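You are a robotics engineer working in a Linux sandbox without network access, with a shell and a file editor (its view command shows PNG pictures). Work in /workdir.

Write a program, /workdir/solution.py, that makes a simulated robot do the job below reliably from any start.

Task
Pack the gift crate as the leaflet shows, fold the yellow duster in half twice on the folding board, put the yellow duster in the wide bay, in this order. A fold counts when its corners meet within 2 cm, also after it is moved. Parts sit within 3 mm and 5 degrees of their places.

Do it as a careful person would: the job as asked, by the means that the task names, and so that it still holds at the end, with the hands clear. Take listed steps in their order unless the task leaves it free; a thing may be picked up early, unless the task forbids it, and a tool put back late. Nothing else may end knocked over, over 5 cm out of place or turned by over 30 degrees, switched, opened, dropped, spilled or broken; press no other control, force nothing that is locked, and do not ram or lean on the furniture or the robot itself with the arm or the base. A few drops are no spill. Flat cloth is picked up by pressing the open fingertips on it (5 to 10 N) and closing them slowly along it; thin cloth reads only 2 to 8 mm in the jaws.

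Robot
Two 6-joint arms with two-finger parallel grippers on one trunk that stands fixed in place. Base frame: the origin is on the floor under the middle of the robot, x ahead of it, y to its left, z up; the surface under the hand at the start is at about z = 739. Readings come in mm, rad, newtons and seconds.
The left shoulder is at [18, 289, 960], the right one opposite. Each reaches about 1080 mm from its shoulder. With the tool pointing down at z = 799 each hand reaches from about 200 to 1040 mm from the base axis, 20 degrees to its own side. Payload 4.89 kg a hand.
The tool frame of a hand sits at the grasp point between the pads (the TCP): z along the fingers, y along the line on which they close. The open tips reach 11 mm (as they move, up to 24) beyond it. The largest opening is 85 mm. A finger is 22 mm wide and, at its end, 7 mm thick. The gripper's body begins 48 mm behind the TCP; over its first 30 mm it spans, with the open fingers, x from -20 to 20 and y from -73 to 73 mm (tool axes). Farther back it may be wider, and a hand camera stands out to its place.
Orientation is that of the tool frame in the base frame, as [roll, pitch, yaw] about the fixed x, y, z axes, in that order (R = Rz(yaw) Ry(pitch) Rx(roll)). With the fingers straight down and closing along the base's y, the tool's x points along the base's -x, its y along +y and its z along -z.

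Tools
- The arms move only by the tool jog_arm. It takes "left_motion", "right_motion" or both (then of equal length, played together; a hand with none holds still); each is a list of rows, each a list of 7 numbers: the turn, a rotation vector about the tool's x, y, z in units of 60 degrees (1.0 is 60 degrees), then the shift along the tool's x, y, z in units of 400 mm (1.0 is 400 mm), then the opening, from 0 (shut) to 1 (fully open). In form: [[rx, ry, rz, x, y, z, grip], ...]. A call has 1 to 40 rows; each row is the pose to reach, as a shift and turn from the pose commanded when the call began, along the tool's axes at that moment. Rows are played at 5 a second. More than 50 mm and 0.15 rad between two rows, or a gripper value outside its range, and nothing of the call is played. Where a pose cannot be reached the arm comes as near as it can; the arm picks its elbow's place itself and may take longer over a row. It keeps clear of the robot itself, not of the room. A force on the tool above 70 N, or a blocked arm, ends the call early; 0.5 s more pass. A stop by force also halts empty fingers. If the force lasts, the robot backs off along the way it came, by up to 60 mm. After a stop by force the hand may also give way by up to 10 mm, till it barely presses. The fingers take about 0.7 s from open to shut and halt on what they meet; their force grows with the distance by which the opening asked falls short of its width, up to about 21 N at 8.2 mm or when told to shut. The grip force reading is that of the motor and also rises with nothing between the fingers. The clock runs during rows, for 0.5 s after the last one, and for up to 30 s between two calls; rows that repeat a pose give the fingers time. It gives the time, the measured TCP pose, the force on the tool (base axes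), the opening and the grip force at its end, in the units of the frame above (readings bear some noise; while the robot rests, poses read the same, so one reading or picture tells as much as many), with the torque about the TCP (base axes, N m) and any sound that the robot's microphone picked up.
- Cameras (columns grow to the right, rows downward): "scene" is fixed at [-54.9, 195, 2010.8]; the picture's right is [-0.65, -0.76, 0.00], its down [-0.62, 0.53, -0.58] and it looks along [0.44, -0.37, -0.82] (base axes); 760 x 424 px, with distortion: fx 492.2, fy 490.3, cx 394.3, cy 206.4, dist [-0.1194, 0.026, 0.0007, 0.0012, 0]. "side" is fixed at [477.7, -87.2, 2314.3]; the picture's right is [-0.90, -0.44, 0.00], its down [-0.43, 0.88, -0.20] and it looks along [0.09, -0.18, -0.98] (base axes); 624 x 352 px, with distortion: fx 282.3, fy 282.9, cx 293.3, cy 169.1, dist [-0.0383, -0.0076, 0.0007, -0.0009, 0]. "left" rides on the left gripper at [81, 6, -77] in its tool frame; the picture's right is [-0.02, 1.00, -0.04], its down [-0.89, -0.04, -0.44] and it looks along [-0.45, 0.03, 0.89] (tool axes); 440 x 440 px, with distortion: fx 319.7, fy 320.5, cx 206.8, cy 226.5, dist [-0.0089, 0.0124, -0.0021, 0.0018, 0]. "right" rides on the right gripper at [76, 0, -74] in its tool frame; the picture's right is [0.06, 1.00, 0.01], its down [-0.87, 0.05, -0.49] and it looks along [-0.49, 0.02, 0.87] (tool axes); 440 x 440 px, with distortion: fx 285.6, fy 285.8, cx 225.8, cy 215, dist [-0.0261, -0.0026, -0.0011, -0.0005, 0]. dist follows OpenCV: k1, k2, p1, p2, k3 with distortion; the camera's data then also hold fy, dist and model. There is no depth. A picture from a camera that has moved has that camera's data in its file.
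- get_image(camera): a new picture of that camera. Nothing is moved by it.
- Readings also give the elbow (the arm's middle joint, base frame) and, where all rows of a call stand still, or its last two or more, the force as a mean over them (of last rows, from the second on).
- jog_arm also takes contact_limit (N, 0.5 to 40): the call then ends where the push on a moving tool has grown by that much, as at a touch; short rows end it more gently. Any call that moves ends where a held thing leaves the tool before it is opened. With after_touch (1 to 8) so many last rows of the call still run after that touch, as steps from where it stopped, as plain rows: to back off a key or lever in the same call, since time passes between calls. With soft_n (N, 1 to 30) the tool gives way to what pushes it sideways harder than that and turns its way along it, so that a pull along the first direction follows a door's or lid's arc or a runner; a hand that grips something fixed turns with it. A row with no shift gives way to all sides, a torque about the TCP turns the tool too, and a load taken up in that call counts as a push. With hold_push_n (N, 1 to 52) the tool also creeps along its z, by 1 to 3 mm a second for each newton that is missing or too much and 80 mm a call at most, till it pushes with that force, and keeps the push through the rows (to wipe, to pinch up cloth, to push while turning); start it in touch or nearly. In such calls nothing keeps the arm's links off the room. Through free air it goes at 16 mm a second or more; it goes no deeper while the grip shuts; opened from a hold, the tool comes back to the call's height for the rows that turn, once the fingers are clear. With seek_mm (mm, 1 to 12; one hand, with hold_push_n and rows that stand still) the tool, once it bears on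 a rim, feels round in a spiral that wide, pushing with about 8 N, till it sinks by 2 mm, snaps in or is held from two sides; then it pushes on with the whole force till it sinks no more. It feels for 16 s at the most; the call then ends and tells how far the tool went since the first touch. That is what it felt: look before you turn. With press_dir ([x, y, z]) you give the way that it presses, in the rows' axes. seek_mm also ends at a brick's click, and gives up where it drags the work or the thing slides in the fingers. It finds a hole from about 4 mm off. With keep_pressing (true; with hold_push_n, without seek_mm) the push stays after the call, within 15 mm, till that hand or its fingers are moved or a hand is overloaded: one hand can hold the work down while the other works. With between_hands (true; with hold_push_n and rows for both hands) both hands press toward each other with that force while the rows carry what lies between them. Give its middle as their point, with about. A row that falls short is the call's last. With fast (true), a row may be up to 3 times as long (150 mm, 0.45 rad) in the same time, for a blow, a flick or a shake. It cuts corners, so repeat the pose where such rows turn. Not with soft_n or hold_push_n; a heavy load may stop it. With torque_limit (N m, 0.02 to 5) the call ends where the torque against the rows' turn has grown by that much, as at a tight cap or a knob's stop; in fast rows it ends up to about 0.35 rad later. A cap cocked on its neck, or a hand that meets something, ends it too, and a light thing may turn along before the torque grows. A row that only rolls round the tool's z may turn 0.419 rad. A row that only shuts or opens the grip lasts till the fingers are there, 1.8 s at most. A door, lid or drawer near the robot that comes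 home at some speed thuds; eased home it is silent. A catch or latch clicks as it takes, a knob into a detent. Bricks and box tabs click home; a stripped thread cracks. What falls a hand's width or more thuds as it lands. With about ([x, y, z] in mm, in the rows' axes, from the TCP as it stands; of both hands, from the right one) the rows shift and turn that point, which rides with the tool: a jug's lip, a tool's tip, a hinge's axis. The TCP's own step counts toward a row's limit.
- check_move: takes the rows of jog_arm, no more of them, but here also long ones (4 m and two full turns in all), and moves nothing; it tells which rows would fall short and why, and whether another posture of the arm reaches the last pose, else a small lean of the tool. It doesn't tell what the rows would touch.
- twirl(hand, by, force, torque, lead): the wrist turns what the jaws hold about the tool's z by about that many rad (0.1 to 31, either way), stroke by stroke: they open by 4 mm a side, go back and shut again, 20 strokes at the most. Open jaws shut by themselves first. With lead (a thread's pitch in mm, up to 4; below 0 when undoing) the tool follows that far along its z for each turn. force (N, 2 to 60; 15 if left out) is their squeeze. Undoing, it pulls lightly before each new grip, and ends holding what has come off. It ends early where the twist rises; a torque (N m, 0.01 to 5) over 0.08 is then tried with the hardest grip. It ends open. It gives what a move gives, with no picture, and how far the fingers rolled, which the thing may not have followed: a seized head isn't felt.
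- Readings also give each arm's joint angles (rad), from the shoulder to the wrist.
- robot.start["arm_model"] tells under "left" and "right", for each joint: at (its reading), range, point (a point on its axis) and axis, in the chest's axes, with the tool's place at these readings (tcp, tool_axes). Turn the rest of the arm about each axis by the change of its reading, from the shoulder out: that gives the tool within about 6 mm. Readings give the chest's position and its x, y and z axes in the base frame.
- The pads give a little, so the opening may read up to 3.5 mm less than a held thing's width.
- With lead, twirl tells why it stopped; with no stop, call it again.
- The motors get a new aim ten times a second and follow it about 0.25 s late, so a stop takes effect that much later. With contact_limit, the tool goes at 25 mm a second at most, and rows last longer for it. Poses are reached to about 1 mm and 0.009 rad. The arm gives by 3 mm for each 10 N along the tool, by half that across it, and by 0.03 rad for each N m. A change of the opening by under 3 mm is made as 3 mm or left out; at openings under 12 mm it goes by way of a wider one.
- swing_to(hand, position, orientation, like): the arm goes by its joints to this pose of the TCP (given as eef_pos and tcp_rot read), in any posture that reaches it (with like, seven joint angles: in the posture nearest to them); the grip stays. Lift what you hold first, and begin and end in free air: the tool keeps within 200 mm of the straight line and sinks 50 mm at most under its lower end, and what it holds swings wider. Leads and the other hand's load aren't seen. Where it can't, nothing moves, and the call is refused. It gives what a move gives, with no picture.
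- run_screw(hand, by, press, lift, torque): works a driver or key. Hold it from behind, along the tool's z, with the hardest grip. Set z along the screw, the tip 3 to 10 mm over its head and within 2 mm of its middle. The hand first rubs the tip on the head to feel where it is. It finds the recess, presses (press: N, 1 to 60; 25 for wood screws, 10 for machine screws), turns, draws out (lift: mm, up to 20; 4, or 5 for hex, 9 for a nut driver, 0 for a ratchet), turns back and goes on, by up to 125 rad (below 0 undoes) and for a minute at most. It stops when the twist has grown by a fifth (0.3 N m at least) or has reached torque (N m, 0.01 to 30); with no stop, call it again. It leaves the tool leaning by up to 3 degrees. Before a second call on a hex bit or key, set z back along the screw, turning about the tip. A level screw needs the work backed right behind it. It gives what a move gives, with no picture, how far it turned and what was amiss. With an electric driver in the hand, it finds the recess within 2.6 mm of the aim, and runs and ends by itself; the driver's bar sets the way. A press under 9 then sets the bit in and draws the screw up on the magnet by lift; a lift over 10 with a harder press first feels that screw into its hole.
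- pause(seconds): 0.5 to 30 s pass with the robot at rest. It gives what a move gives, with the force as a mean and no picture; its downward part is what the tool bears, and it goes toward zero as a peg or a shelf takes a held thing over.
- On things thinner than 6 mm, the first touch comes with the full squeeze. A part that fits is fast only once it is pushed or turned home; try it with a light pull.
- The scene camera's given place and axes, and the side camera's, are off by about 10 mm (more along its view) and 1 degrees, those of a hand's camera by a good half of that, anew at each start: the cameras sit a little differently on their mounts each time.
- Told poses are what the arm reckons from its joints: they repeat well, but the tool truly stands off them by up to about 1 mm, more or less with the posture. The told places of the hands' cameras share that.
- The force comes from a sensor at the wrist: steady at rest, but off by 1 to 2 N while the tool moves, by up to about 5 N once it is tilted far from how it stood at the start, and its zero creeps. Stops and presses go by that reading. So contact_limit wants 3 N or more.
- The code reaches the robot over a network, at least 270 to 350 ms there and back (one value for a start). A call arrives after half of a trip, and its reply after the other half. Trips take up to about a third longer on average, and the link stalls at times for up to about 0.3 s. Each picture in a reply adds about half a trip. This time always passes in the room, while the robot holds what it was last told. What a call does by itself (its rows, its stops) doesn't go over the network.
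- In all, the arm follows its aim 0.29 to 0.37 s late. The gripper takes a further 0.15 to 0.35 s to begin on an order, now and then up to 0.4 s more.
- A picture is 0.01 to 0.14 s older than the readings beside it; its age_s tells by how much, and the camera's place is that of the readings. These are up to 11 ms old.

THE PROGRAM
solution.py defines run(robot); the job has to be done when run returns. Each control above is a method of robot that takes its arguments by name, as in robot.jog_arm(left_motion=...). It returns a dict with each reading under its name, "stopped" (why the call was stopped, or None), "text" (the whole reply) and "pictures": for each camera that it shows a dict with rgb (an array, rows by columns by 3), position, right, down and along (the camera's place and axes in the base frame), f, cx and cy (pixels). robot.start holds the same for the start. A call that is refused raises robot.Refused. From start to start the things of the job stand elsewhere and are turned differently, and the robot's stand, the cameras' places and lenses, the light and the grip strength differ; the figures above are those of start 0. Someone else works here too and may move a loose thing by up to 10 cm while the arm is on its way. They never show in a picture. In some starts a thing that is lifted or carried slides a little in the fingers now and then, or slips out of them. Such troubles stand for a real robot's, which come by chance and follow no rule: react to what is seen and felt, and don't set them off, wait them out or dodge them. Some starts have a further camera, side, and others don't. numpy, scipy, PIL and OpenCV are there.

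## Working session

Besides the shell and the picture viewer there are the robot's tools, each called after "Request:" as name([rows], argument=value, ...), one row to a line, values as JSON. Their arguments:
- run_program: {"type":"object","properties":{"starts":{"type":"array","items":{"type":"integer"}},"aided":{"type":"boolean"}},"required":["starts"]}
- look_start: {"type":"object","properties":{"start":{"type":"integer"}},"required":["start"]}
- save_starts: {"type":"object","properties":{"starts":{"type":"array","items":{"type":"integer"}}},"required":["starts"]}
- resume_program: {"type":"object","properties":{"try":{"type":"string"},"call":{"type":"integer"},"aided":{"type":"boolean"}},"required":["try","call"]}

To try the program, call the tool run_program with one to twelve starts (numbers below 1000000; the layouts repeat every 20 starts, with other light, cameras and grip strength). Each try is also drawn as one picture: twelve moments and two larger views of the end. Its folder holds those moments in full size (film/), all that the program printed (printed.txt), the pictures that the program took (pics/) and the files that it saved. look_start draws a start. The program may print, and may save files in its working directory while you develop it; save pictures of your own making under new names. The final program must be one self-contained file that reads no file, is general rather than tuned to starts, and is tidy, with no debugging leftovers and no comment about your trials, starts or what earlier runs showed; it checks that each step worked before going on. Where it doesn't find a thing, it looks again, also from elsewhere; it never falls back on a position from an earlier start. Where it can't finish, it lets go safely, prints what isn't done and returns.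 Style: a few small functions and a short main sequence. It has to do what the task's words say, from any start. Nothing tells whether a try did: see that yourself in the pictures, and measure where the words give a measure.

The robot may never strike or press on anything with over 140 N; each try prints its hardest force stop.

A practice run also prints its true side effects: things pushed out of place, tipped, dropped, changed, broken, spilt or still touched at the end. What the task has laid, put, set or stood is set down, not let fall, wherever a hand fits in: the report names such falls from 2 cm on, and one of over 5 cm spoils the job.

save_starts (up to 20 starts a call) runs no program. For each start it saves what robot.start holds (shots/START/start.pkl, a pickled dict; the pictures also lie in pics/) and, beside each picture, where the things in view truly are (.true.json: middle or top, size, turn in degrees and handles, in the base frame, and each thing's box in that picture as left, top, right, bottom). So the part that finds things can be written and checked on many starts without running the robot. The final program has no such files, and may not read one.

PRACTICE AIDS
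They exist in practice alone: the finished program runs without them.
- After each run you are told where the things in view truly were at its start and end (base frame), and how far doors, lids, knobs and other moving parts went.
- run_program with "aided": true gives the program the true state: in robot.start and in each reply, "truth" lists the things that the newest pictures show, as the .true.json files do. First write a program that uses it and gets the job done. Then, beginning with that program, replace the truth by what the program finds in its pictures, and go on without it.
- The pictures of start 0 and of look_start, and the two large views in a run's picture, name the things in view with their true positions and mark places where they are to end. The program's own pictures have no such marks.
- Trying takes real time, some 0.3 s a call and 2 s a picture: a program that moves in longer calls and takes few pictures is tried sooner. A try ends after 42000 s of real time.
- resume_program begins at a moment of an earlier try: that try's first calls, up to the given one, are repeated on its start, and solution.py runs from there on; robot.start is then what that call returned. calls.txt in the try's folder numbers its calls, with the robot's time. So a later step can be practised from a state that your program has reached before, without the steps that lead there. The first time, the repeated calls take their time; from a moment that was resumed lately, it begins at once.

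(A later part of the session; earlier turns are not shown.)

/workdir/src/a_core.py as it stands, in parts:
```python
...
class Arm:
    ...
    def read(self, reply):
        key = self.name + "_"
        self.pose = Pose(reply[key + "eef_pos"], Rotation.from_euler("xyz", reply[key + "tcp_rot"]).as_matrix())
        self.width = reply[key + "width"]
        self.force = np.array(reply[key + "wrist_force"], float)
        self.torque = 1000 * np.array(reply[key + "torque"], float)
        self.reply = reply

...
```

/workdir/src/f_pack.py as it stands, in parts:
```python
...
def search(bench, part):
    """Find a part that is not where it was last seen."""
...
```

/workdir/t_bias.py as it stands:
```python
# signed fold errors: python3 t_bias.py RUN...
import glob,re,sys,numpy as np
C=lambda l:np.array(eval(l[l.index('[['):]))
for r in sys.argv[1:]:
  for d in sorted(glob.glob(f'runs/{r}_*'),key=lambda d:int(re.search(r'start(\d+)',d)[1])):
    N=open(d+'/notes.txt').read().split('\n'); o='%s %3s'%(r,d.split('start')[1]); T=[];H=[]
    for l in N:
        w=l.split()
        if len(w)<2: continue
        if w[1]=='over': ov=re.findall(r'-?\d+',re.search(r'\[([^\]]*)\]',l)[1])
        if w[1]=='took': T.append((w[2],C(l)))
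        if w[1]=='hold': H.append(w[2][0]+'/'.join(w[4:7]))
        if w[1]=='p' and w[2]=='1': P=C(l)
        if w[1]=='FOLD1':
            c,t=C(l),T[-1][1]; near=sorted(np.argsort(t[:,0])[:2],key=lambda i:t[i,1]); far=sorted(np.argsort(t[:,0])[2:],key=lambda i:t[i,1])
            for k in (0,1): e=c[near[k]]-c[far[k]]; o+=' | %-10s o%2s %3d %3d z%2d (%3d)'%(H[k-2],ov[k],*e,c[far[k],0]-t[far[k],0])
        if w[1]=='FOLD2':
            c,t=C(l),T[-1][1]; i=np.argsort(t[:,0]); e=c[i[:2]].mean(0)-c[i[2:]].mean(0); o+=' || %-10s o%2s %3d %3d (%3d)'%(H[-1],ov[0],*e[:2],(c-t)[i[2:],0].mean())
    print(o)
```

Request:
run_program(starts=[82,103,64,65,68,69,70,51,52,54,56,58], aided=true)

```text
start 82: the program ran to its end; ended at 761 s after 399 calls; force stops 0; side effects: duster on the floor; picture: runs/073_start82/film.png
truly, at the start (base frame, mm): long pale divider middle [713.0, 52.0, 764.0], turned -77.0 degrees; short dark divider middle [648.0, 41.0, 764.0], turned -76.0 degrees; long pale divider middle [746.0, 60.0, 764.0], turned -77.0 degrees; short dark divider middle [683.0, 36.0, 764.0], turned -77.0 degrees; name board middle [614.0, 38.0, 764.0], turned -74.0 degrees; feed bottle middle [501.0, 56.0, 783.0], turned -84.0 degrees; twine spool middle [497.0, -128.0, 771.0], turned -44.0 degrees; oil bottle middle [430.0, 38.0, 783.0], turned 61.0 degrees; seedling pot middle [576.0, -70.0, 771.0], turned -84.0 degrees; wax jar middle [527.0, -1.0, 770.0], turned 102.0 degrees; seedling pot middle [448.0, -63.0, 771.0], turned -60.0 degrees; yellow duster middle [439.0, 507.0, 761.0], its own corners [[501.0, 590.0, 759.0], [524.0, 527.0, 752.0], [342.0, 417.0, 746.0], [409.0, 580.0, 754.0]], 34% lying open; folding board top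 [462.0, 516.0, 745.0], turned -77.0 degrees; wide bay top [468.0, 241.0, 746.0], turned -83.0 degrees; leaflet middle [842.0, 306.0, 881.0], turned -84.0 degrees; gift crate middle [524.0, 248.0, 763.0], turned -83.0 degrees
truly, at the end (base frame, mm): long pale divider middle [713.0, 52.0, 764.0], turned -77.0 degrees; short dark divider middle [648.0, 41.0, 764.0], turned -76.0 degrees; long pale divider middle [746.0, 60.0, 764.0], turned -77.0 degrees; short dark divider middle [683.0, 36.0, 764.0], turned -77.0 degrees; name board middle [614.0, 38.0, 764.0], turned -74.0 degrees; feed bottle middle [501.0, 56.0, 783.0], turned -84.0 degrees; twine spool middle [497.0, -128.0, 771.0], turned -44.0 degrees; oil bottle middle [430.0, 38.0, 783.0], turned 61.0 degrees; seedling pot middle [576.0, -70.0, 771.0], turned -84.0 degrees; wax jar middle [527.0, -1.0, 770.0], turned 102.0 degrees; seedling pot middle [448.0, -63.0, 771.0], turned -60.0 degrees; yellow duster middle [251.0, 428.0, 10.0], its own corners [[266.0, 510.0, 7.0], [240.0, 499.0, 10.0], [191.0, 489.0, 1.0], [206.0, 468.0, 1.0]], 30% lying open; folding board top [462.0, 516.0, 745.0], turned -77.0 degrees; wide bay top [468.0, 241.0, 746.0], turned -83.0 degrees; gift crate middle [524.0, 248.0, 763.0], turned -83.0 degrees

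start 103: the program ran to its end; ended at 576 s after 288 calls; force stops 0; side effects: duster on the floor; picture: runs/073_start103/film.png
truly, at the start (base frame, mm): long pale divider middle [584.0, -97.0, 767.0], turned -84.0 degrees; short dark divider middle [616.0, -94.0, 767.0], turned -84.0 degrees; long pale divider middle [712.0, -84.0, 767.0], turned -84.0 degrees; short dark divider middle [648.0, -90.0, 767.0], turned -84.0 degrees; name board middle [680.0, -87.0, 767.0], turned -84.0 degrees; feed bottle middle [511.0, -72.0, 785.0], turned -146.0 degrees; twine spool middle [452.0, -74.0, 774.0], turned -22.0 degrees; oil bottle middle [380.0, -57.0, 785.0], turned 131.0 degrees; seedling pot middle [538.0, -181.0, 773.0], turned 64.0 degrees; wax jar middle [444.0, -208.0, 773.0], turned 36.0 degrees; seedling pot middle [389.0, -124.0, 773.0], turned 104.0 degrees; yellow duster middle [515.0, 427.0, 766.0], its own corners [[591.0, 508.0, 758.0], [596.0, 433.0, 765.0], [417.0, 363.0, 749.0], [501.0, 491.0, 772.0]], 31% lying open; folding board top [493.0, 406.0, 749.0], turned -84.0 degrees; wide bay top [455.0, 139.0, 749.0], turned -94.0 degrees; leaflet middle [857.0, 157.0, 883.0], turned -76.0 degrees; gift crate middle [510.0, 136.0, 766.0], turned -94.0 degrees
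truly, at the end (base frame, mm): long pale divider middle [584.0, -97.0, 767.0], turned -84.0 degrees; short dark divider middle [616.0, -94.0, 767.0], turned -84.0 degrees; long pale divider middle [712.0, -84.0, 767.0], turned -84.0 degrees; short dark divider middle [648.0, -90.0, 767.0], turned -84.0 degrees; name board middle [680.0, -87.0, 767.0], turned -84.0 degrees; feed bottle middle [511.0, -72.0, 785.0], turned -146.0 degrees; twine spool middle [452.0, -74.0, 774.0], turned -22.0 degrees; oil bottle middle [380.0, -57.0, 785.0], turned 131.0 degrees; seedling pot middle [538.0, -181.0, 773.0], turned 64.0 degrees; wax jar middle [444.0, -208.0, 773.0], turned 36.0 degrees; seedling pot middle [389.0, -124.0, 773.0], turned 104.0 degrees; yellow duster middle [327.0, 310.0, 16.0], its own corners [[330.0, 397.0, 16.0], [312.0, 394.0, 5.0], [284.0, 399.0, 4.0], [279.0, 289.0, 4.0]], 28% lying open; folding board top [493.0, 406.0, 749.0], turned -84.0 degrees; wide bay top [455.0, 139.0, 749.0], turned -94.0 degrees; gift crate middle [510.0, 136.0, 766.0], turned -94.0 degrees

start 64: the program ran to its end; ended at 653 s after 315 calls; force stops 0; side effects: none; picture: runs/073_start64/film.png
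truly, at the start (base frame, mm): long pale divider middle [699.0, -271.0, 759.0], turned -95.0 degrees; short dark divider middle [629.0, -265.0, 759.0], turned -95.0 degrees; long pale divider middle [734.0, -274.0, 759.0], turned -95.0 degrees; short dark divider middle [664.0, -268.0, 759.0], turned -95.0 degrees; name board middle [594.0, -262.0, 759.0], turned -95.0 degrees; feed bottle middle [400.0, -287.0, 779.0], turned -174.0 degrees; twine spool middle [466.0, -256.0, 767.0], turned 39.0 degrees; oil bottle middle [462.0, -157.0, 779.0], turned -11.0 degrees; seedling pot middle [537.0, -362.0, 766.0], turned 163.0 degrees; wax jar middle [406.0, -360.0, 766.0], turned 40.0 degrees; seedling pot middle [540.0, -190.0, 766.0], turned 90.0 degrees; yellow duster middle [600.0, 210.0, 755.0], its own corners [[700.0, 288.0, 756.0], [686.0, 237.0, 746.0], [499.0, 153.0, 740.0], [564.0, 277.0, 757.0]], 31% lying open; folding board top [603.0, 249.0, 739.0], turned -95.0 degrees; wide bay top [507.0, -22.0, 740.0], turned -108.0 degrees; wooden pot middle [779.0, -583.0, 1205.0], turned -93.0 degrees; gift crate middle [563.0, -40.0, 758.0], turned -108.0 degrees
truly, at the end (base frame, mm): long pale divider middle [699.0, -271.0, 759.0], turned -95.0 degrees; short dark divider middle [629.0, -265.0, 759.0], turned -95.0 degrees; long pale divider middle [734.0, -274.0, 759.0], turned -95.0 degrees; short dark divider middle [664.0, -268.0, 759.0], turned -95.0 degrees; name board middle [594.0, -262.0, 759.0], turned -95.0 degrees; feed bottle middle [400.0, -287.0, 779.0], turned -174.0 degrees; twine spool middle [466.0, -256.0, 767.0], turned 39.0 degrees; oil bottle middle [462.0, -157.0, 779.0], turned -11.0 degrees; seedling pot middle [537.0,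 -362.0, 766.0], turned 163.0 degrees; wax jar middle [406.0, -360.0, 766.0], turned 40.0 degrees; seedling pot middle [540.0, -190.0, 766.0], turned 90.0 degrees; yellow duster middle [405.0, 193.0, 722.0], its own corners [[460.0, 243.0, 740.0], [458.0, 246.0, 741.0], [462.0, 247.0, 743.0], [451.0, 252.0, 744.0]], 17% lying open; folding board top [603.0, 249.0, 739.0], turned -95.0 degrees; wide bay top [507.0, -22.0, 740.0], turned -108.0 degrees; gift crate middle [563.0, -40.0, 758.0], turned -108.0 degrees

start 65: the program ran to its end; ended at 1561 s after 777 calls; force stops 0; side effects: none; picture: runs/073_start65/film.png
truly, at the start (base frame, mm): long pale divider middle [789.0, -18.0, 760.0], turned -80.0 degrees; short dark divider middle [718.0, -25.0, 760.0], turned -80.0 degrees; long pale divider middle [824.0, -5.0, 760.0], turned -80.0 degrees; short dark divider middle [753.0, -18.0, 760.0], turned -80.0 degrees; name board middle [680.0, -22.0, 760.0], turned -80.0 degrees; feed bottle middle [535.0, -170.0, 780.0], turned -139.0 degrees; twine spool middle [580.0, 24.0, 767.0], turned 9.0 degrees; oil bottle middle [595.0, -165.0, 780.0], turned -175.0 degrees; seedling pot middle [743.0, -146.0, 767.0], turned 96.0 degrees; wax jar middle [497.0, -95.0, 766.0], turned 161.0 degrees; seedling pot middle [489.0, 10.0, 767.0], turned 162.0 degrees; yellow duster middle [531.0, 472.0, 757.0], its own corners [[613.0, 556.0, 755.0], [616.0, 508.0, 742.0], [429.0, 402.0, 740.0], [529.0, 533.0, 749.0]], 31% lying open; wide bay top [527.0, 184.0, 740.0], turned -80.0 degrees; gift crate middle [588.0, 195.0, 759.0], turned -80.0 degrees; wooden pot middle [946.0, -293.0, 1205.0], turned -77.0 degrees
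truly, at the end (base frame, mm): long pale divider middle [789.0, -18.0, 760.0], turned -80.0 degrees; short dark divider middle [718.0, -25.0, 760.0], turned -80.0 degrees; long pale divider middle [824.0, -5.0, 760.0], turned -80.0 degrees; short dark divider middle [753.0, -18.0, 760.0], turned -80.0 degrees; name board middle [680.0, -22.0, 760.0], turned -80.0 degrees; feed bottle middle [535.0, -170.0, 780.0], turned -139.0 degrees; twine spool middle [580.0, 24.0, 767.0], turned 9.0 degrees; oil bottle middle [595.0, -165.0, 780.0], turned -175.0 degrees; seedling pot middle [743.0, -146.0, 767.0], turned 96.0 degrees; wax jar middle [497.0, -95.0, 766.0], turned 161.0 degrees; seedling pot middle [489.0, 10.0, 767.0], turned 162.0 degrees; yellow duster middle [491.0, 400.0, 748.0], its own corners [[600.0, 491.0, 740.0], [589.0, 480.0, 747.0], [377.0, 430.0, 735.0], [401.0, 438.0, 734.0]], 42% lying open; folding board top [560.0, 465.0, 739.0], turned -80.0 degrees; wide bay top [527.0, 184.0, 740.0], turned -80.0 degrees; gift crate middle [588.0, 195.0, 759.0], turned -80.0 degrees

start 68: the program ran to its end; ended at 799 s after 389 calls; force stops 0; side effects: none; picture: runs/073_start68/film.png
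truly, at the start (base frame, mm): long pale divider middle [783.0, 16.0, 769.0], turned -76.0 degrees; short dark divider middle [711.0, -3.0, 769.0], turned -76.0 degrees; long pale divider middle [820.0, 25.0, 769.0], turned -76.0 degrees; short dark divider middle [747.0, 6.0, 769.0], turned -76.0 degrees; name board middle [674.0, -12.0, 769.0], turned -76.0 degrees; feed bottle middle [479.0, 30.0, 790.0], turned -63.0 degrees; twine spool middle [576.0, -156.0, 777.0], turned -134.0 degrees; oil bottle middle [480.0, -63.0, 790.0], turned 17.0 degrees; seedling pot middle [633.0, -113.0, 777.0], turned -63.0 degrees; wax jar middle [512.0, -151.0, 776.0], turned -174.0 degrees; seedling pot middle [601.0, -30.0, 777.0], turned -157.0 degrees; yellow duster middle [514.0, 462.0, 762.0], its own corners [[547.0, 541.0, 748.0], [606.0, 484.0, 751.0], [427.0, 394.0, 748.0], [480.0, 523.0, 751.0]], 34% lying open; folding board top [520.0, 475.0, 747.0], turned -76.0 degrees; wide bay top [526.0, 195.0, 748.0], turned -82.0 degrees; gift crate middle [589.0, 204.0, 768.0], turned -82.0 degrees; leaflet middle [928.0, 158.0, 875.0], turned -71.0 degrees
truly, at the end (base frame, mm): long pale divider middle [783.0, 16.0, 769.0], turned -76.0 degrees; short dark divider middle [711.0, -3.0, 769.0], turned -76.0 degrees; long pale divider middle [820.0, 25.0, 769.0], turned -76.0 degrees; short dark divider middle [747.0, 6.0, 769.0], turned -76.0 degrees; name board middle [674.0, -12.0, 769.0], turned -76.0 degrees; feed bottle middle [479.0, 30.0, 790.0], turned -63.0 degrees; twine spool middle [576.0, -156.0, 777.0], turned -134.0 degrees; oil bottle middle [480.0, -63.0, 790.0], turned 17.0 degrees; seedling pot middle [633.0, -113.0, 777.0], turned -63.0 degrees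; wax jar middle [512.0, -151.0, 776.0], turned -174.0 degrees; seedling pot middle [601.0, -30.0, 777.0], turned -157.0 degrees; yellow duster middle [367.0, 367.0, 758.0], its own corners [[329.0, 412.0, 743.0], [347.0, 418.0, 743.0], [364.0, 425.0, 743.0], [324.0, 413.0, 743.0]], 15% lying open; folding board top [520.0, 475.0, 747.0], turned -76.0 degrees; wide bay top [526.0, 195.0, 748.0], turned -82.0 degrees; gift crate middle [589.0, 204.0, 768.0], turned -82.0 degrees

start 69: the program ran to its end; ended at 1062 s after 531 calls; force stops 0; side effects: none; picture: runs/073_start69/film.png
truly, at the start (base frame, mm): long pale divider middle [815.0, 8.0, 759.0], turned -76.0 degrees; short dark divider middle [750.0, -8.0, 759.0], turned -76.0 degrees; long pale divider middle [848.0, 17.0, 759.0], turned -76.0 degrees; short dark divider middle [782.0, 0.0, 759.0], turned -76.0 degrees; name board middle [718.0, -20.0, 759.0], turned -74.0 degrees; feed bottle middle [556.0, 21.0, 779.0], turned -100.0 degrees; twine spool middle [654.0, 51.0, 766.0], turned -46.0 degrees; oil bottle middle [523.0, -22.0, 779.0], turned 119.0 degrees; seedling pot middle [662.0, -104.0, 766.0], turned 113.0 degrees; wax jar middle [618.0, -32.0, 765.0], turned 8.0 degrees; seedling pot middle [596.0, -119.0, 766.0], turned -68.0 degrees; yellow duster middle [552.0, 456.0, 755.0], its own corners [[612.0, 560.0, 754.0], [643.0, 504.0, 740.0], [478.0, 364.0, 740.0], [450.0, 503.0, 740.0]], 38% lying open; folding board top [560.0, 471.0, 740.0], turned -76.0 degrees; wide bay top [567.0, 201.0, 741.0], turned -73.0 degrees; gift crate middle [622.0, 218.0, 758.0], turned -73.0 degrees
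truly, at the end (base frame, mm): long pale divider middle [815.0, 8.0, 759.0], turned -76.0 degrees; short dark divider middle [750.0, -8.0, 759.0], turned -76.0 degrees; long pale divider middle [848.0, 17.0, 759.0], turned -76.0 degrees; short dark divider middle [782.0, 0.0, 759.0], turned -76.0 degrees; name board middle [718.0, -20.0, 759.0], turned -74.0 degrees; feed bottle middle [556.0, 21.0, 779.0], turned -100.0 degrees; twine spool middle [654.0, 51.0, 766.0], turned -46.0 degrees; oil bottle middle [523.0, -22.0, 779.0], turned 119.0 degrees; seedling pot middle [662.0, -104.0, 766.0], turned 113.0 degrees; wax jar middle [618.0, -32.0, 765.0], turned 8.0 degrees; seedling pot middle [596.0, -119.0, 766.0], turned -68.0 degrees; yellow duster middle [538.0, 427.0, 745.0], its own corners [[603.0, 496.0, 740.0], [586.0, 497.0, 743.0], [548.0, 513.0, 740.0], [551.0, 509.0, 741.0]], 29% lying open; folding board top [560.0, 471.0, 740.0], turned -76.0 degrees; wide bay top [567.0, 201.0, 741.0], turned -73.0 degrees; gift crate middle [622.0, 218.0, 758.0], turned -73.0 degrees

start 70: the program ran to its end; ended at 641 s after 316 calls; force stops 0; side effects: duster on the floor; picture: runs/073_start70/film.png
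truly, at the start (base frame, mm): long pale divider middle [531.0, -216.0, 764.0], turned 81.0 degrees; short dark divider middle [568.0, -222.0, 764.0], turned -99.0 degrees; long pale divider middle [677.0, -239.0, 764.0], turned -99.0 degrees; short dark divider middle [604.0, -228.0, 764.0], turned -99.0 degrees; name board middle [643.0, -220.0, 764.0], turned 79.0 degrees; feed bottle middle [402.0, -130.0, 785.0], turned -2.0 degrees; twine spool middle [503.0, -116.0, 772.0], turned 140.0 degrees; oil bottle middle [508.0, -338.0, 785.0], turned -96.0 degrees; seedling pot middle [574.0, -341.0, 771.0], turned 100.0 degrees; wax jar middle [459.0, -165.0, 771.0], turned 77.0 degrees; seedling pot middle [367.0, -243.0, 771.0], turned 83.0 degrees; yellow duster middle [583.0, 302.0, 760.0], its own corners [[636.0, 367.0, 743.0], [676.0, 305.0, 747.0], [487.0, 250.0, 743.0], [546.0, 374.0, 743.0]], 30% lying open; folding board top [582.0, 292.0, 742.0], turned -99.0 degrees; wide bay top [458.0, 21.0, 743.0], turned -97.0 degrees; gift crate middle [520.0, 14.0, 763.0], turned -97.0 degrees; wooden pot middle [695.0, -551.0, 1207.0], turned -97.0 degrees
truly, at the end (base frame, mm): long pale divider middle [531.0, -216.0, 764.0], turned 81.0 degrees; short dark divider middle [568.0, -222.0, 764.0], turned -99.0 degrees; long pale divider middle [677.0, -239.0, 764.0], turned -99.0 degrees; short dark divider middle [604.0, -228.0, 764.0], turned -99.0 degrees; name board middle [643.0, -220.0, 764.0], turned 79.0 degrees; feed bottle middle [402.0, -130.0, 785.0], turned -2.0 degrees; twine spool middle [503.0, -116.0, 772.0], turned 140.0 degrees; oil bottle middle [508.0, -338.0, 785.0], turned -96.0 degrees; seedling pot middle [574.0, -341.0, 771.0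], turned 100.0 degrees; wax jar middle [459.0, -165.0, 771.0], turned 77.0 degrees; seedling pot middle [367.0, -243.0, 771.0], turned 83.0 degrees; yellow duster middle [362.0, 251.0, 15.0], its own corners [[402.0, 322.0, -2.0], [409.0, 320.0, 4.0], [326.0, 341.0, 3.0], [303.0, 292.0, -2.0]], 25% lying open; folding board top [582.0, 292.0, 742.0], turned -99.0 degrees; wide bay top [458.0, 21.0, 743.0], turned -97.0 degrees; wooden pot middle [695.0, -551.0, 1207.0], turned -97.0 degrees; gift crate middle [520.0, 14.0, 763.0], turned -97.0 degrees

start 51: the program ran to its end; ended at 599 s after 295 calls; force stops 0; side effects: duster on the floor; picture: runs/073_start51/film.png
truly, at the start (base frame, mm): long pale divider middle [623.0, -393.0, 758.0], turned -103.0 degrees; short dark divider middle [551.0, -377.0, 758.0], turned -103.0 degrees; long pale divider middle [656.0, -410.0, 758.0], turned -104.0 degrees; short dark divider middle [587.0, -385.0, 758.0], turned -103.0 degrees; name board middle [517.0, -362.0, 758.0], turned -105.0 degrees; feed bottle middle [698.0, -518.0, 779.0], turned 9.0 degrees; twine spool middle [360.0, -349.0, 766.0], turned 166.0 degrees; oil bottle middle [394.0, -251.0, 779.0], turned 143.0 degrees; seedling pot middle [433.0, -351.0, 765.0], turned 108.0 degrees; wax jar middle [401.0, -440.0, 765.0], turned -82.0 degrees; seedling pot middle [332.0, -428.0, 765.0], turned -168.0 degrees; yellow duster middle [580.0, 133.0, 753.0], its own corners [[695.0, 159.0, 745.0], [670.0, 87.0, 749.0], [461.0, 105.0, 737.0], [586.0, 211.0, 742.0]], 35% lying open; folding board top [599.0, 135.0, 737.0], turned -103.0 degrees; wide bay top [480.0, -111.0, 738.0], turned -106.0 degrees; gift crate middle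 [540.0, -128.0, 757.0], turned -106.0 degrees; wooden pot middle [656.0, -713.0, 1201.0], turned -101.0 degrees
truly, at the end (base frame, mm): long pale divider middle [623.0, -393.0, 758.0], turned -103.0 degrees; short dark divider middle [551.0, -377.0, 758.0], turned -103.0 degrees; long pale divider middle [656.0, -410.0, 758.0], turned -104.0 degrees; short dark divider middle [587.0, -385.0, 758.0], turned -103.0 degrees; name board middle [517.0, -362.0, 758.0], turned -105.0 degrees; feed bottle middle [698.0, -518.0, 779.0], turned 9.0 degrees; twine spool middle [360.0, -349.0, 766.0], turned 166.0 degrees; oil bottle middle [394.0, -251.0, 779.0], turned 143.0 degrees; seedling pot middle [433.0, -351.0, 765.0], turned 108.0 degrees; wax jar middle [401.0, -440.0, 765.0], turned -82.0 degrees; seedling pot middle [332.0, -428.0, 765.0], turned -168.0 degrees; yellow duster middle [429.0, 112.0, 10.0], its own corners [[467.0, 175.0, -3.0], [467.0, 177.0, 0.0], [437.0, 184.0, -8.0], [380.0, 147.0, -8.0]], 18% lying open; folding board top [599.0, 135.0, 737.0], turned -103.0 degrees; wide bay top [480.0, -111.0, 738.0], turned -106.0 degrees; gift crate middle [540.0, -128.0, 757.0], turned -106.0 degrees; wooden pot middle [656.0, -713.0, 1201.0], turned -101.0 degrees

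start 52: the program ran to its end; ended at 1096 s after 535 calls; force stops 0; side effects: none; picture: runs/073_start52/film.png
truly, at the start (base frame, mm): long pale divider middle [787.0, -36.0, 762.0], turned -83.0 degrees; short dark divider middle [718.0, -39.0, 762.0], turned -82.0 degrees; long pale divider middle [821.0, -24.0, 762.0], turned -82.0 degrees; short dark divider middle [752.0, -34.0, 762.0], turned -82.0 degrees; name board middle [686.0, -59.0, 762.0], turned -80.0 degrees; feed bottle middle [648.0, -156.0, 781.0], turned -92.0 degrees; twine spool middle [552.0, -135.0, 769.0], turned 79.0 degrees; oil bottle middle [441.0, 40.0, 781.0], turned -143.0 degrees; seedling pot middle [507.0, -2.0, 769.0], turned -78.0 degrees; wax jar middle [622.0, 29.0, 768.0], turned 40.0 degrees; seedling pot middle [628.0, -66.0, 769.0], turned 106.0 degrees; yellow duster middle [552.0, 407.0, 759.0], its own corners [[613.0, 500.0, 759.0], [636.0, 434.0, 754.0], [448.0, 333.0, 742.0], [559.0, 476.0, 753.0]], 29% lying open; folding board top [577.0, 456.0, 742.0], turned -82.0 degrees; wide bay top [535.0, 164.0, 742.0], turned -90.0 degrees; gift crate middle [595.0, 164.0, 761.0], turned -90.0 degrees
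truly, at the end (base frame, mm): long pale divider middle [787.0, -36.0, 762.0], turned -83.0 degrees; short dark divider middle [718.0, -39.0, 762.0], turned -82.0 degrees; long pale divider middle [821.0, -24.0, 762.0], turned -82.0 degrees; short dark divider middle [752.0, -34.0, 762.0], turned -82.0 degrees; name board middle [686.0, -59.0, 762.0], turned -80.0 degrees; feed bottle middle [648.0, -156.0, 781.0], turned -92.0 degrees; twine spool middle [552.0, -135.0, 769.0], turned 79.0 degrees; oil bottle middle [441.0, 40.0, 781.0], turned -143.0 degrees; seedling pot middle [507.0, -2.0, 769.0], turned -78.0 degrees; wax jar middle [622.0, 29.0, 768.0], turned 40.0 degrees; seedling pot middle [628.0, -66.0, 769.0], turned 106.0 degrees; yellow duster middle [545.0, 410.0, 747.0], its own corners [[620.0, 479.0, 742.0], [619.0, 473.0, 743.0], [567.0, 484.0, 748.0], [550.0, 489.0, 746.0]], 30% lying open; folding board top [577.0, 456.0, 742.0], turned -82.0 degrees; wide bay top [535.0, 164.0, 742.0], turned -90.0 degrees; gift crate middle [595.0, 164.0, 761.0], turned -90.0 degrees

start 54: the program ran to its end; ended at 874 s after 438 calls; force stops 0; side effects: duster on the floor; picture: runs/073_start54/film.png
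truly, at the start (base frame, mm): long pale divider middle [785.0, -79.0, 776.0], turned -86.0 degrees; short dark divider middle [713.0, -75.0, 776.0], turned -84.0 degrees; long pale divider middle [751.0, -88.0, 776.0], turned 97.0 degrees; short dark divider middle [820.0, -64.0, 776.0], turned 96.0 degrees; name board middle [677.0, -78.0, 776.0], turned -84.0 degrees; feed bottle middle [514.0, -118.0, 796.0], turned -104.0 degrees; twine spool middle [600.0, -24.0, 783.0], turned -82.0 degrees; oil bottle middle [497.0, -200.0, 796.0], turned 105.0 degrees; seedling pot middle [617.0, -189.0, 783.0], turned -56.0 degrees; wax jar middle [510.0, -30.0, 782.0], turned -107.0 degrees; seedling pot middle [606.0, -104.0, 783.0], turned -79.0 degrees; yellow duster middle [613.0, 396.0, 772.0], its own corners [[679.0, 492.0, 769.0], [695.0, 417.0, 769.0], [538.0, 304.0, 755.0], [510.0, 427.0, 755.0]], 33% lying open; folding board top [595.0, 426.0, 755.0], turned -84.0 degrees; wide bay top [555.0, 130.0, 756.0], turned -90.0 degrees; gift crate middle [616.0, 131.0, 775.0], turned -90.0 degrees; wooden pot middle [918.0, -360.0, 1217.0], turned -82.0 degrees
truly, at the end (base frame, mm): long pale divider middle [785.0, -79.0, 776.0], turned -86.0 degrees; short dark divider middle [713.0, -75.0, 776.0], turned -84.0 degrees; long pale divider middle [751.0, -88.0, 776.0], turned 97.0 degrees; short dark divider middle [820.0, -64.0, 776.0], turned 96.0 degrees; name board middle [677.0, -78.0, 776.0], turned -84.0 degrees; feed bottle middle [514.0, -118.0, 796.0], turned -104.0 degrees; twine spool middle [600.0, -24.0, 783.0], turned -82.0 degrees; oil bottle middle [497.0, -200.0, 796.0], turned 105.0 degrees; seedling pot middle [617.0, -189.0, 783.0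], turned -56.0 degrees; wax jar middle [510.0, -30.0, 782.0], turned -107.0 degrees; seedling pot middle [606.0, -104.0, 783.0], turned -79.0 degrees; yellow duster middle [408.0, 376.0, 17.0], its own corners [[412.0, 447.0, 11.0], [324.0, 449.0, 12.0], [355.0, 447.0, 10.0], [439.0, 447.0, 16.0]], 34% lying open; folding board top [595.0, 426.0, 755.0], turned -84.0 degrees; wide bay top [555.0, 130.0, 756.0], turned -90.0 degrees; gift crate middle [616.0, 131.0, 775.0], turned -90.0 degrees

start 56: the program ran to its end; ended at 1145 s after 551 calls; force stops 0; side effects: none; picture: runs/073_start56/film.png
truly, at the start (base frame, mm): long pale divider middle [654.0, -365.0, 756.0], turned -97.0 degrees; short dark divider middle [584.0, -356.0, 756.0], turned -97.0 degrees; long pale divider middle [689.0, -369.0, 756.0], turned -97.0 degrees; short dark divider middle [551.0, -342.0, 756.0], turned 82.0 degrees; name board middle [619.0, -360.0, 756.0], turned 83.0 degrees; feed bottle middle [376.0, -310.0, 776.0], turned -155.0 degrees; twine spool middle [460.0, -279.0, 764.0], turned -144.0 degrees; oil bottle middle [750.0, -434.0, 776.0], turned -111.0 degrees; seedling pot middle [488.0, -374.0, 763.0], turned 30.0 degrees; wax jar middle [379.0, -426.0, 763.0], turned -175.0 degrees; seedling pot middle [408.0, -368.0, 763.0], turned 59.0 degrees; yellow duster middle [565.0, 167.0, 753.0], its own corners [[657.0, 207.0, 741.0], [653.0, 131.0, 748.0], [440.0, 138.0, 736.0], [592.0, 226.0, 747.0]], 31% lying open; folding board top [582.0, 159.0, 736.0], turned -97.0 degrees; wide bay top [459.0, -123.0, 737.0], turned -101.0 degrees; gift crate middle [518.0, -134.0, 755.0], turned -101.0 degrees
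truly, at the end (base frame, mm): long pale divider middle [654.0, -365.0, 756.0], turned -97.0 degrees; short dark divider middle [584.0, -356.0, 756.0], turned -97.0 degrees; long pale divider middle [689.0, -369.0, 756.0], turned -97.0 degrees; short dark divider middle [551.0, -342.0, 756.0], turned 82.0 degrees; name board middle [619.0, -360.0, 756.0], turned 83.0 degrees; feed bottle middle [376.0, -310.0, 776.0], turned -155.0 degrees; twine spool middle [460.0, -279.0, 764.0], turned -144.0 degrees; oil bottle middle [750.0, -434.0, 776.0], turned -111.0 degrees; seedling pot middle [488.0, -374.0, 763.0], turned 30.0 degrees; wax jar middle [379.0, -426.0, 763.0], turned -175.0 degrees; seedling pot middle [408.0, -368.0, 763.0], turned 59.0 degrees; yellow duster middle [549.0, 111.0, 741.0], its own corners [[611.0, 171.0, 740.0], [612.0, 169.0, 741.0], [567.0, 200.0, 736.0], [614.0, 167.0, 737.0]], 29% lying open; folding board top [582.0, 159.0, 736.0], turned -97.0 degrees; wide bay top [459.0, -123.0, 737.0], turned -101.0 degrees; gift crate middle [518.0, -134.0, 755.0], turned -101.0 degrees; wooden pot middle [719.0, -680.0, 1202.0], turned -95.0 degrees

start 58: the program ran to its end; ended at 584 s after 293 calls; force stops 0; side effects: duster on the floor; picture: runs/073_start58/film.png
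truly, at the start (base frame, mm): long pale divider middle [797.0, -71.0, 771.0], turned -78.0 degrees; short dark divider middle [722.0, -72.0, 771.0], turned -78.0 degrees; long pale divider middle [831.0, -49.0, 771.0], turned -78.0 degrees; short dark divider middle [758.0, -64.0, 771.0], turned -78.0 degrees; name board middle [685.0, -80.0, 771.0], turned -78.0 degrees; feed bottle middle [533.0, -170.0, 793.0], turned -108.0 degrees; twine spool middle [468.0, -50.0, 779.0], turned -133.0 degrees; oil bottle middle [562.0, -32.0, 793.0], turned 16.0 degrees; seedling pot middle [758.0, -198.0, 779.0], turned -172.0 degrees; wax jar middle [633.0, -210.0, 778.0], turned -98.0 degrees; seedling pot middle [607.0, -124.0, 779.0], turned 73.0 degrees; yellow duster middle [536.0, 347.0, 765.0], its own corners [[554.0, 463.0, 771.0], [609.0, 414.0, 754.0], [471.0, 249.0, 750.0], [509.0, 396.0, 769.0]], 32% lying open; folding board top [550.0, 412.0, 750.0], turned -78.0 degrees; wide bay top [556.0, 109.0, 751.0], turned -68.0 degrees; gift crate middle [615.0, 134.0, 770.0], turned -68.0 degrees; wooden pot middle [959.0, -333.0, 1213.0], turned -76.0 degrees
truly, at the end (base frame, mm): long pale divider middle [797.0, -71.0, 771.0], turned -78.0 degrees; short dark divider middle [722.0, -72.0, 771.0], turned -78.0 degrees; long pale divider middle [831.0, -49.0, 771.0], turned -78.0 degrees; short dark divider middle [758.0, -64.0, 771.0], turned -78.0 degrees; name board middle [685.0, -80.0, 771.0], turned -78.0 degrees; feed bottle middle [533.0, -170.0, 793.0], turned -108.0 degrees; twine spool middle [468.0, -50.0, 779.0], turned -133.0 degrees; oil bottle middle [562.0, -32.0, 793.0], turned 16.0 degrees; seedling pot middle [758.0, -198.0, 779.0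], turned -172.0 degrees; wax jar middle [633.0, -210.0, 778.0], turned -98.0 degrees; seedling pot middle [607.0, -124.0, 779.0], turned 73.0 degrees; yellow duster middle [408.0, 376.0, 23.0], its own corners [[443.0, 440.0, 5.0], [420.0, 439.0, 13.0], [363.0, 449.0, 5.0], [378.0, 304.0, 9.0]], 27% lying open; folding board top [550.0, 412.0, 750.0], turned -78.0 degrees; wide bay top [556.0, 109.0, 751.0], turned -68.0 degrees; gift crate middle [615.0, 134.0, 770.0], turned -68.0 degrees
```

```bash
cd /workdir && cat > t_tk.py <<'E'
import glob,re,sys,numpy as np
for r in sys.argv[1:]:
  for d in sorted(glob.glob(f'runs/{r}_*'),key=lambda d:int(re.search(r'start(\d+)',d)[1])):
    k=0
    for l in open(d+'/notes.txt'):
        if 'TRIAL' in l:
            v,lean,skew,s,f,w,C=eval(l[l.index('('):]); C=np.array(C)
            if k==0: o=np.argsort(C[0][:,2])
            k+=1; D=[(c-C[0])[o,0] for c in C[1:]]
            print(d[5:].replace('_start','_'),k,'%-9s'%v,(lean,skew,s,f),w,'x0',int(C[0][:,0].mean()),'push',D[0].round().astype(int),'shut',(D[1]-D[1][0]).round().astype(int)[1:],'up',int(D[2][0]),(D[2]-D[2][0]).round().astype(int)[1:])
E
python3 t_tk.py 073; python3 t_bias.py 073
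```

```text
073_51 1 shallow   (0, 0, 48, 60) 3.1 x0 -99 push [0 0 0 0] shut [-1 -1 -1] up -28 [0 0 1]
073_52 1 deep      (25, 0, 40, 40) 3.1 x0 -105 push [11 11 11 11] shut [1 1 0] up -10 [1 0 0]
073_52 2 fulcflat  (25, 0, 40, 46) 2.8 x0 -100 push [0 0 0 0] shut [-2 -5 -6] up -28 [-2 -5 -7]
073_52 3 shallow   (25, 0, 40, 50) 10.1 x0 -103 push [0 0 0 0] shut [0 1 1] up -23 [-1 -1 -1]
073_52 4 fulchigh  (25, 0, 40, 48) 2.5 x0 -105 push [0 0 0 0] shut [1 1 3] up -17 [ 1 -2 -2]
073_52 5 deepflat  (25, 0, 40, 56) 1.1 x0 -109 push [5 5 5 7] shut [1 2 4] up -2 [1 2 4]
073_52 6 fulc      (25, 0, 40, 40) 2.8 x0 -105 push [0 0 0 0] shut [  0 -11  -9] up -24 [  1 -10   4]
073_52 7 deep      (25, 0, 40, 40) 2.8 x0 -111 push [1 2 2 1] shut [1 6 9] up -10 [ 0 10 20]
073_54 1 shallow   (25, 15, 48, 56) 2.6 x0 -100 push [0 0 0 1] shut [1 0 1] up -34 [2 1 2]
073_54 2 fulchigh  (25, 15, 48, 52) 9.9 x0 -99 push [0 0 0 1] shut [1 0 2] up -25 [ 2  1 -2]
073_54 3 deepflat  (25, 15, 48, 58) 2.3 x0 -105 push [1 1 1 1] shut [1 0 0] up -31 [3 0 3]
073_56 1 deepflat  (0, 0, 48, 60) 5.0 x0 -107 push [10 10 10 10] shut [0 0 0] up -14 [ 0 -3 -4]
073_56 2 fulc      (0, 0, 48, 48) 3.2 x0 -99 push [0 0 0 0] shut [ -1  -2 -10] up -27 [ -2  -3 -14]
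073_56 3 deep      (0, 0, 48, 48) 2.9 x0 -103 push [0 0 0 1] shut [0 0 0] up -23 [-1 -1 -3]
073_56 4 fulcflat  (0, 0, 48, 54) 2.9 x0 -101 push [0 0 0 0] shut [-1 -1 -3] up -28 [ -2  -2 -10]
073_56 5 shallow   (0, 0, 48, 58) 2.5 x0 -99 push [0 0 0 0] shut [ 0  0 -1] up -32 [-1  0 -6]
073_58 1 deepflat  (25, 15, 40, 52) 2.9 x0 -107 push [0 0 1 2] shut [0 0 1] up -12 [0 1 2]
073_64 1 deepflat  (15, 0, 40, 54) 2.7 x0 -100 push [0 0 1 1] shut [0 1 2] up -6 [0 1 3]
073_64 2 fulc      (15, 0, 40, 40) 0.0 x0 -143 push [0 1 0 0] shut [1 0 0] up 0 [1 0 0]
073_65 1 deepflat  (25, 15, 40, 52) 2.4 x0 -109 push [-1  0 -1  0] shut [ 1  0 -2] up -20 [2 0 4]
073_65 2 fulc      (25, 15, 40, 40) 3.5 x0 -105 push [0 0 0 0] shut [ 4  3 -7] up -26 [6 5 0]
073_65 3 deep      (25, 15, 40, 40) 2.4 x0 -106 push [0 0 0 0] shut [-1  0 -1] up -21 [0 2 3]
073_65 4 fulcflat  (25, 15, 40, 44) 4.5 x0 -115 push [0 0 0 0] shut [ 8  6 -6] up -35 [-16 -17  -6]
073_68 1 shallow   (25, 15, 40, 50) 2.7 x0 -100 push [ 0  0  0 -1] shut [0 0 0] up -26 [ 0 -3 -3]
073_68 2 fulchigh  (25, 15, 40, 48) 4.2 x0 -144 push [ 0  0 -1  0] shut [ 0 -1  0] up -50 [1 3 6]
073_69 1 deepflat  (25, 0, 40, 56) 2.8 x0 -109 push [7 6 6 5] shut [0 0 1] up -12 [-2  0  0]
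073_69 2 fulc      (25, 15, 40, 40) 3.2 x0 -103 push [0 0 0 0] shut [ -1   0 -18] up -22 [ -3  -3 -12]
073_69 3 deep      (25, 15, 40, 40) 2.8 x0 -131 push [1 0 0 1] shut [-1 -1  0] up 2 [1 5 0]
073_69 4 fulcflat  (25, 15, 40, 44) 3.2 x0 -124 push [ 0  0  0 -4] shut [  6   6 -10] up -33 [-11  -1  -3]
073_70 1 deep      (15, 0, 40, 40) 2.4 x0 -106 push [-1  0  0  0] shut [ 4  5 13] up -12 [4 4 0]
073_82 1 deep      (15, 0, 36, 36) 2.4 x0 -106 push [2 2 2 2] shut [0 0 0] up -8 [ 0  0 -9]
073_82 2 fulcflat  (15, 0, 36, 42) 13.6 x0 -103 push [0 0 0 0] shut [-1 -1 -2] up -34 [-1  0 -5]
073_82 3 shallow   (15, 0, 40, 46) 2.4 x0 -101 push [0 0 0 0] shut [0 0 0] up -37 [ 1 -6 -7]
073_103 1 deep      (25, 15, 40, 40) 2.0 x0 -104 push [0 0 0 0] shut [-1  0 -2] up -23 [ 1  2 -9]
073  51 | r0/0/48    o18   4   6 z 1 (  2) | l55/30/56  o22  -1   3 z 1 ( 12) || r0/0/48    o18   3   3 (  6)
073  52 | r30/30/40  o14  -4   3 z 5 (  6) | l45/0/56   o17   4   1 z 0 (  1) || l45/0/56   o24   2   0 (  3)
073  54 | r45/30/56  o17   1  -1 z 6 (  5) | l45/0/56   o15  -8  -9 z 6 ( 20) || l45/0/56   o19  -1   2 ( -3)
073  56 | r0/0/48    o20   6  -1 z11 (  1) | l55/15/56  o17  -4  -2 z 1 (  8) || r0/0/48    o19  11   6 (  9)
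073  58 | r45/15/48  o23  -6   4 z 1 (  3) | l55/15/56  o13  -2   2 z 1 (  1) || r45/15/48  o20  11   0 (  5)
073  64 | r15/0/40   o17   4   5 z 0 (  3) | l45/0/56   o13   2   2 z 0 ( -1) || r30/15/40  o20   0   3 (  3)
073  65 | r30/30/40  o15  11   6 z 0 (  6) | l45/0/56   o20  11  15 z 3 (  2) || l45/0/56   o18 -13   4 (  9)
073  68 | r30/30/40  o21  -3  -4 z 3 (  0) | l45/0/56   o20  -2  -3 z 2 ( 12) || l55/15/56  o15   7   0 (  1)
073  69 | r45/30/56  o16   1  12 z 1 ( 12) | l45/0/56   o21  -3  16 z 7 (  1) || l55/15/56  o15  13   4 (  2)
073  70 | r0/0/48    o19  16  12 z 0 (  0) | l45/0/56   o13  -3  11 z 1 (  3) || l45/0/56   o15   6  12 (  1)
073  82 | r30/30/40  o37  -6   3 z 8 ( 17) | l55/15/56  o15   3  -3 z 0 (  0) || l45/0/48   o22   0  -2 (  8)
073 103 | r30/15/40  o14   8   3 z 1 (  1) | l55/15/56  o16  -3   3 z 1 (  4) || r30/15/40  o20   3   0 (  0)
```

```bash
cd /workdir; cat > t_dy.py <<'E'
import glob,re,sys,numpy as np
C=lambda l:np.array(eval(l[l.index('[['):]))
A=[]
for r in sys.argv[1:]:
  for d in sorted(glob.glob(f'runs/{r}_*'),key=lambda d:int(re.search(r'start(\d+)',d)[1])):
    N=open(d+'/notes.txt').read().split('\n'); o='%s %3s'%(r,d.split('start')[1]); H=[];P={}
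    for l in N:
        w=l.split()
        if len(w)<2: continue
        if w[1]=='over': O=C(l)
        if w[1]=='took': T=C(l)
        if w[1]=='hold': H.append(int(w[3]))
        if w[1]=='p': P[w[2]]=C(l)
        if w[1]=='FOLD1':
            c=C(l); near=sorted(np.argsort(O[:,0])[:2],key=lambda i:O[i,1]); far=sorted(np.argsort(O[:,0])[2:],key=lambda i:O[i,1]); a=[]
            for k in (0,1):
                n,f=near[k],far[k]; s=2*k-1
                v=(O[f,1]-O[n,1],O[n,1]-H[k-2]-s*34,P['0.2'][n,1]-O[n,1]-.2*(O[f,1]-O[n,1]),P['1'][n,1]-O[f,1],c[n,1]-P['1'][n,1],P['0.5'][f,1]-O[f,1],c[f,1]-O[f,1],c[n,1]-c[f,1]); a.append(v)
                o+=' | need%3d see%3d take%3d at1%3d rel%3d far%3d%3d =%3d'%v
            A.append(a); print(o)
A=np.array(A); print(A.mean(0).round(1),A.std(0).round(1),sep='\n')
E
python3 t_dy.py 072 073
```

```text
072  34 | need -9 see  6 take  2 at1  7 rel -2 far -1 -3 =  8 | need-13 see  0 take  0 at1  7 rel  3 far  0  3 =  7
072  35 | need 17 see  6 take  0 at1  4 rel -1 far  0  1 =  2 | need 21 see -8 take -3 at1 -5 rel  6 far  0  1 =  0
072  36 | need -8 see  7 take  0 at1  3 rel -1 far -1 -5 =  7 | need -5 see -3 take -2 at1  1 rel  2 far  1  0 =  3
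072  39 | need-16 see  8 take  5 at1 11 rel -3 far  0 -3 = 11 | need-13 see  0 take -1 at1  7 rel  1 far  0 -1 =  9
072  41 | need-15 see  6 take  3 at1  8 rel -1 far  8  6 =  1 | need-16 see  0 take -1 at1  7 rel  2 far 11 14 = -5
072  44 | need -2 see -1 take  3 at1  2 rel  4 far -3 -2 =  8 | need  0 see -1 take  1 at1 10 rel  0 far -2 -1 = 11
072  45 | need-12 see  8 take  9 at1 14 rel-13 far -2 -6 =  7 | need-20 see  3 take -2 at1  5 rel  4 far -2  2 =  7
072  49 | need -9 see  8 take  1 at1  7 rel -1 far  0 -3 =  9 | need-17 see -1 take  0 at1  8 rel  5 far  0  3 = 10
072  50 | need  3 see  8 take  9 at1 11 rel -2 far -6 -7 = 16 | need  4 see -6 take -3 at1 -2 rel  5 far -3  0 =  3
072  62 | need  6 see  7 take  0 at1  3 rel -6 far -4 -6 =  3 | need -3 see -6 take -3 at1  0 rel  7 far  3  7 =  0
072  73 | need -2 see  5 take  0 at1  3 rel -4 far  0  2 = -3 | need  3 see  0 take  0 at1  6 rel -6 far  0  6 = -6
072  83 | need 12 see  0 take  0 at1  0 rel -1 far  0 -1 =  0 | need 13 see -4 take  0 at1 -1 rel  3 far  0  3 = -1
073  51 | need  2 see  5 take  1 at1  3 rel -2 far -4 -5 =  6 | need  6 see -3 take  1 at1  4 rel -1 far -3  0 =  3
073  52 | need -4 see  8 take  0 at1  6 rel -4 far -1 -1 =  3 | need -1 see -2 take -5 at1 -3 rel  5 far  1  1 =  1
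073  54 | need  5 see  2 take -5 at1 -3 rel -2 far -1 -4 = -1 | need  0 see -3 take  1 at1  3 rel  0 far -1 12 = -9
073  56 | need  2 see  3 take  0 at1  0 rel  1 far  0  2 = -1 | need  6 see -1 take  0 at1  2 rel -1 far -1  3 = -2
073  58 | need-12 see  6 take  3 at1  8 rel -2 far  3  2 =  4 | need-12 see  1 take  0 at1  7 rel  1 far  6  6 =  2
073  64 | need -7 see  8 take  1 at1  7 rel -2 far  1  0 =  5 | need -4 see -3 take  1 at1  6 rel  1 far  4  5 =  2
073  65 | need-10 see  2 take  2 at1  3 rel  0 far -2 -3 =  6 | need-15 see -2 take  2 at1 16 rel -2 far -1 -1 = 15
073  68 | need  7 see  2 take -2 at1  0 rel -4 far  1  0 = -4 | need  7 see -1 take -6 at1 -1 rel  1 far -1  3 = -3
073  69 | need -9 see  3 take -1 at1  4 rel  7 far  0 -1 = 12 | need -8 see -1 take  2 at1 14 rel  3 far  0  1 = 16
073  70 | need -4 see  6 take  3 at1  7 rel -4 far -8 -9 = 12 | need -9 see -4 take  0 at1  3 rel  6 far -4 -2 = 11
073  82 | need-13 see 10 take  3 at1  8 rel -6 far  0 -1 =  3 | need -8 see -6 take -1 at1 -2 rel  3 far  1  4 = -3
073 103 | need  8 see  7 take  1 at1  6 rel -3 far -1  0 =  3 | need  8 see  0 take  0 at1  2 rel  3 far  1  2 =  3
[[-2.9  5.4  1.9  5.1 -2.2 -0.9 -2.   4.9]
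 [-3.2 -2.1 -0.9  3.9  2.1  0.4  3.   3.1]]
[[ 8.8  2.8  3.1  3.9  3.6  3.   3.3  4.9]
 [10.2  2.5  2.3  5.1  2.9  3.1  3.8  6.4]]
```

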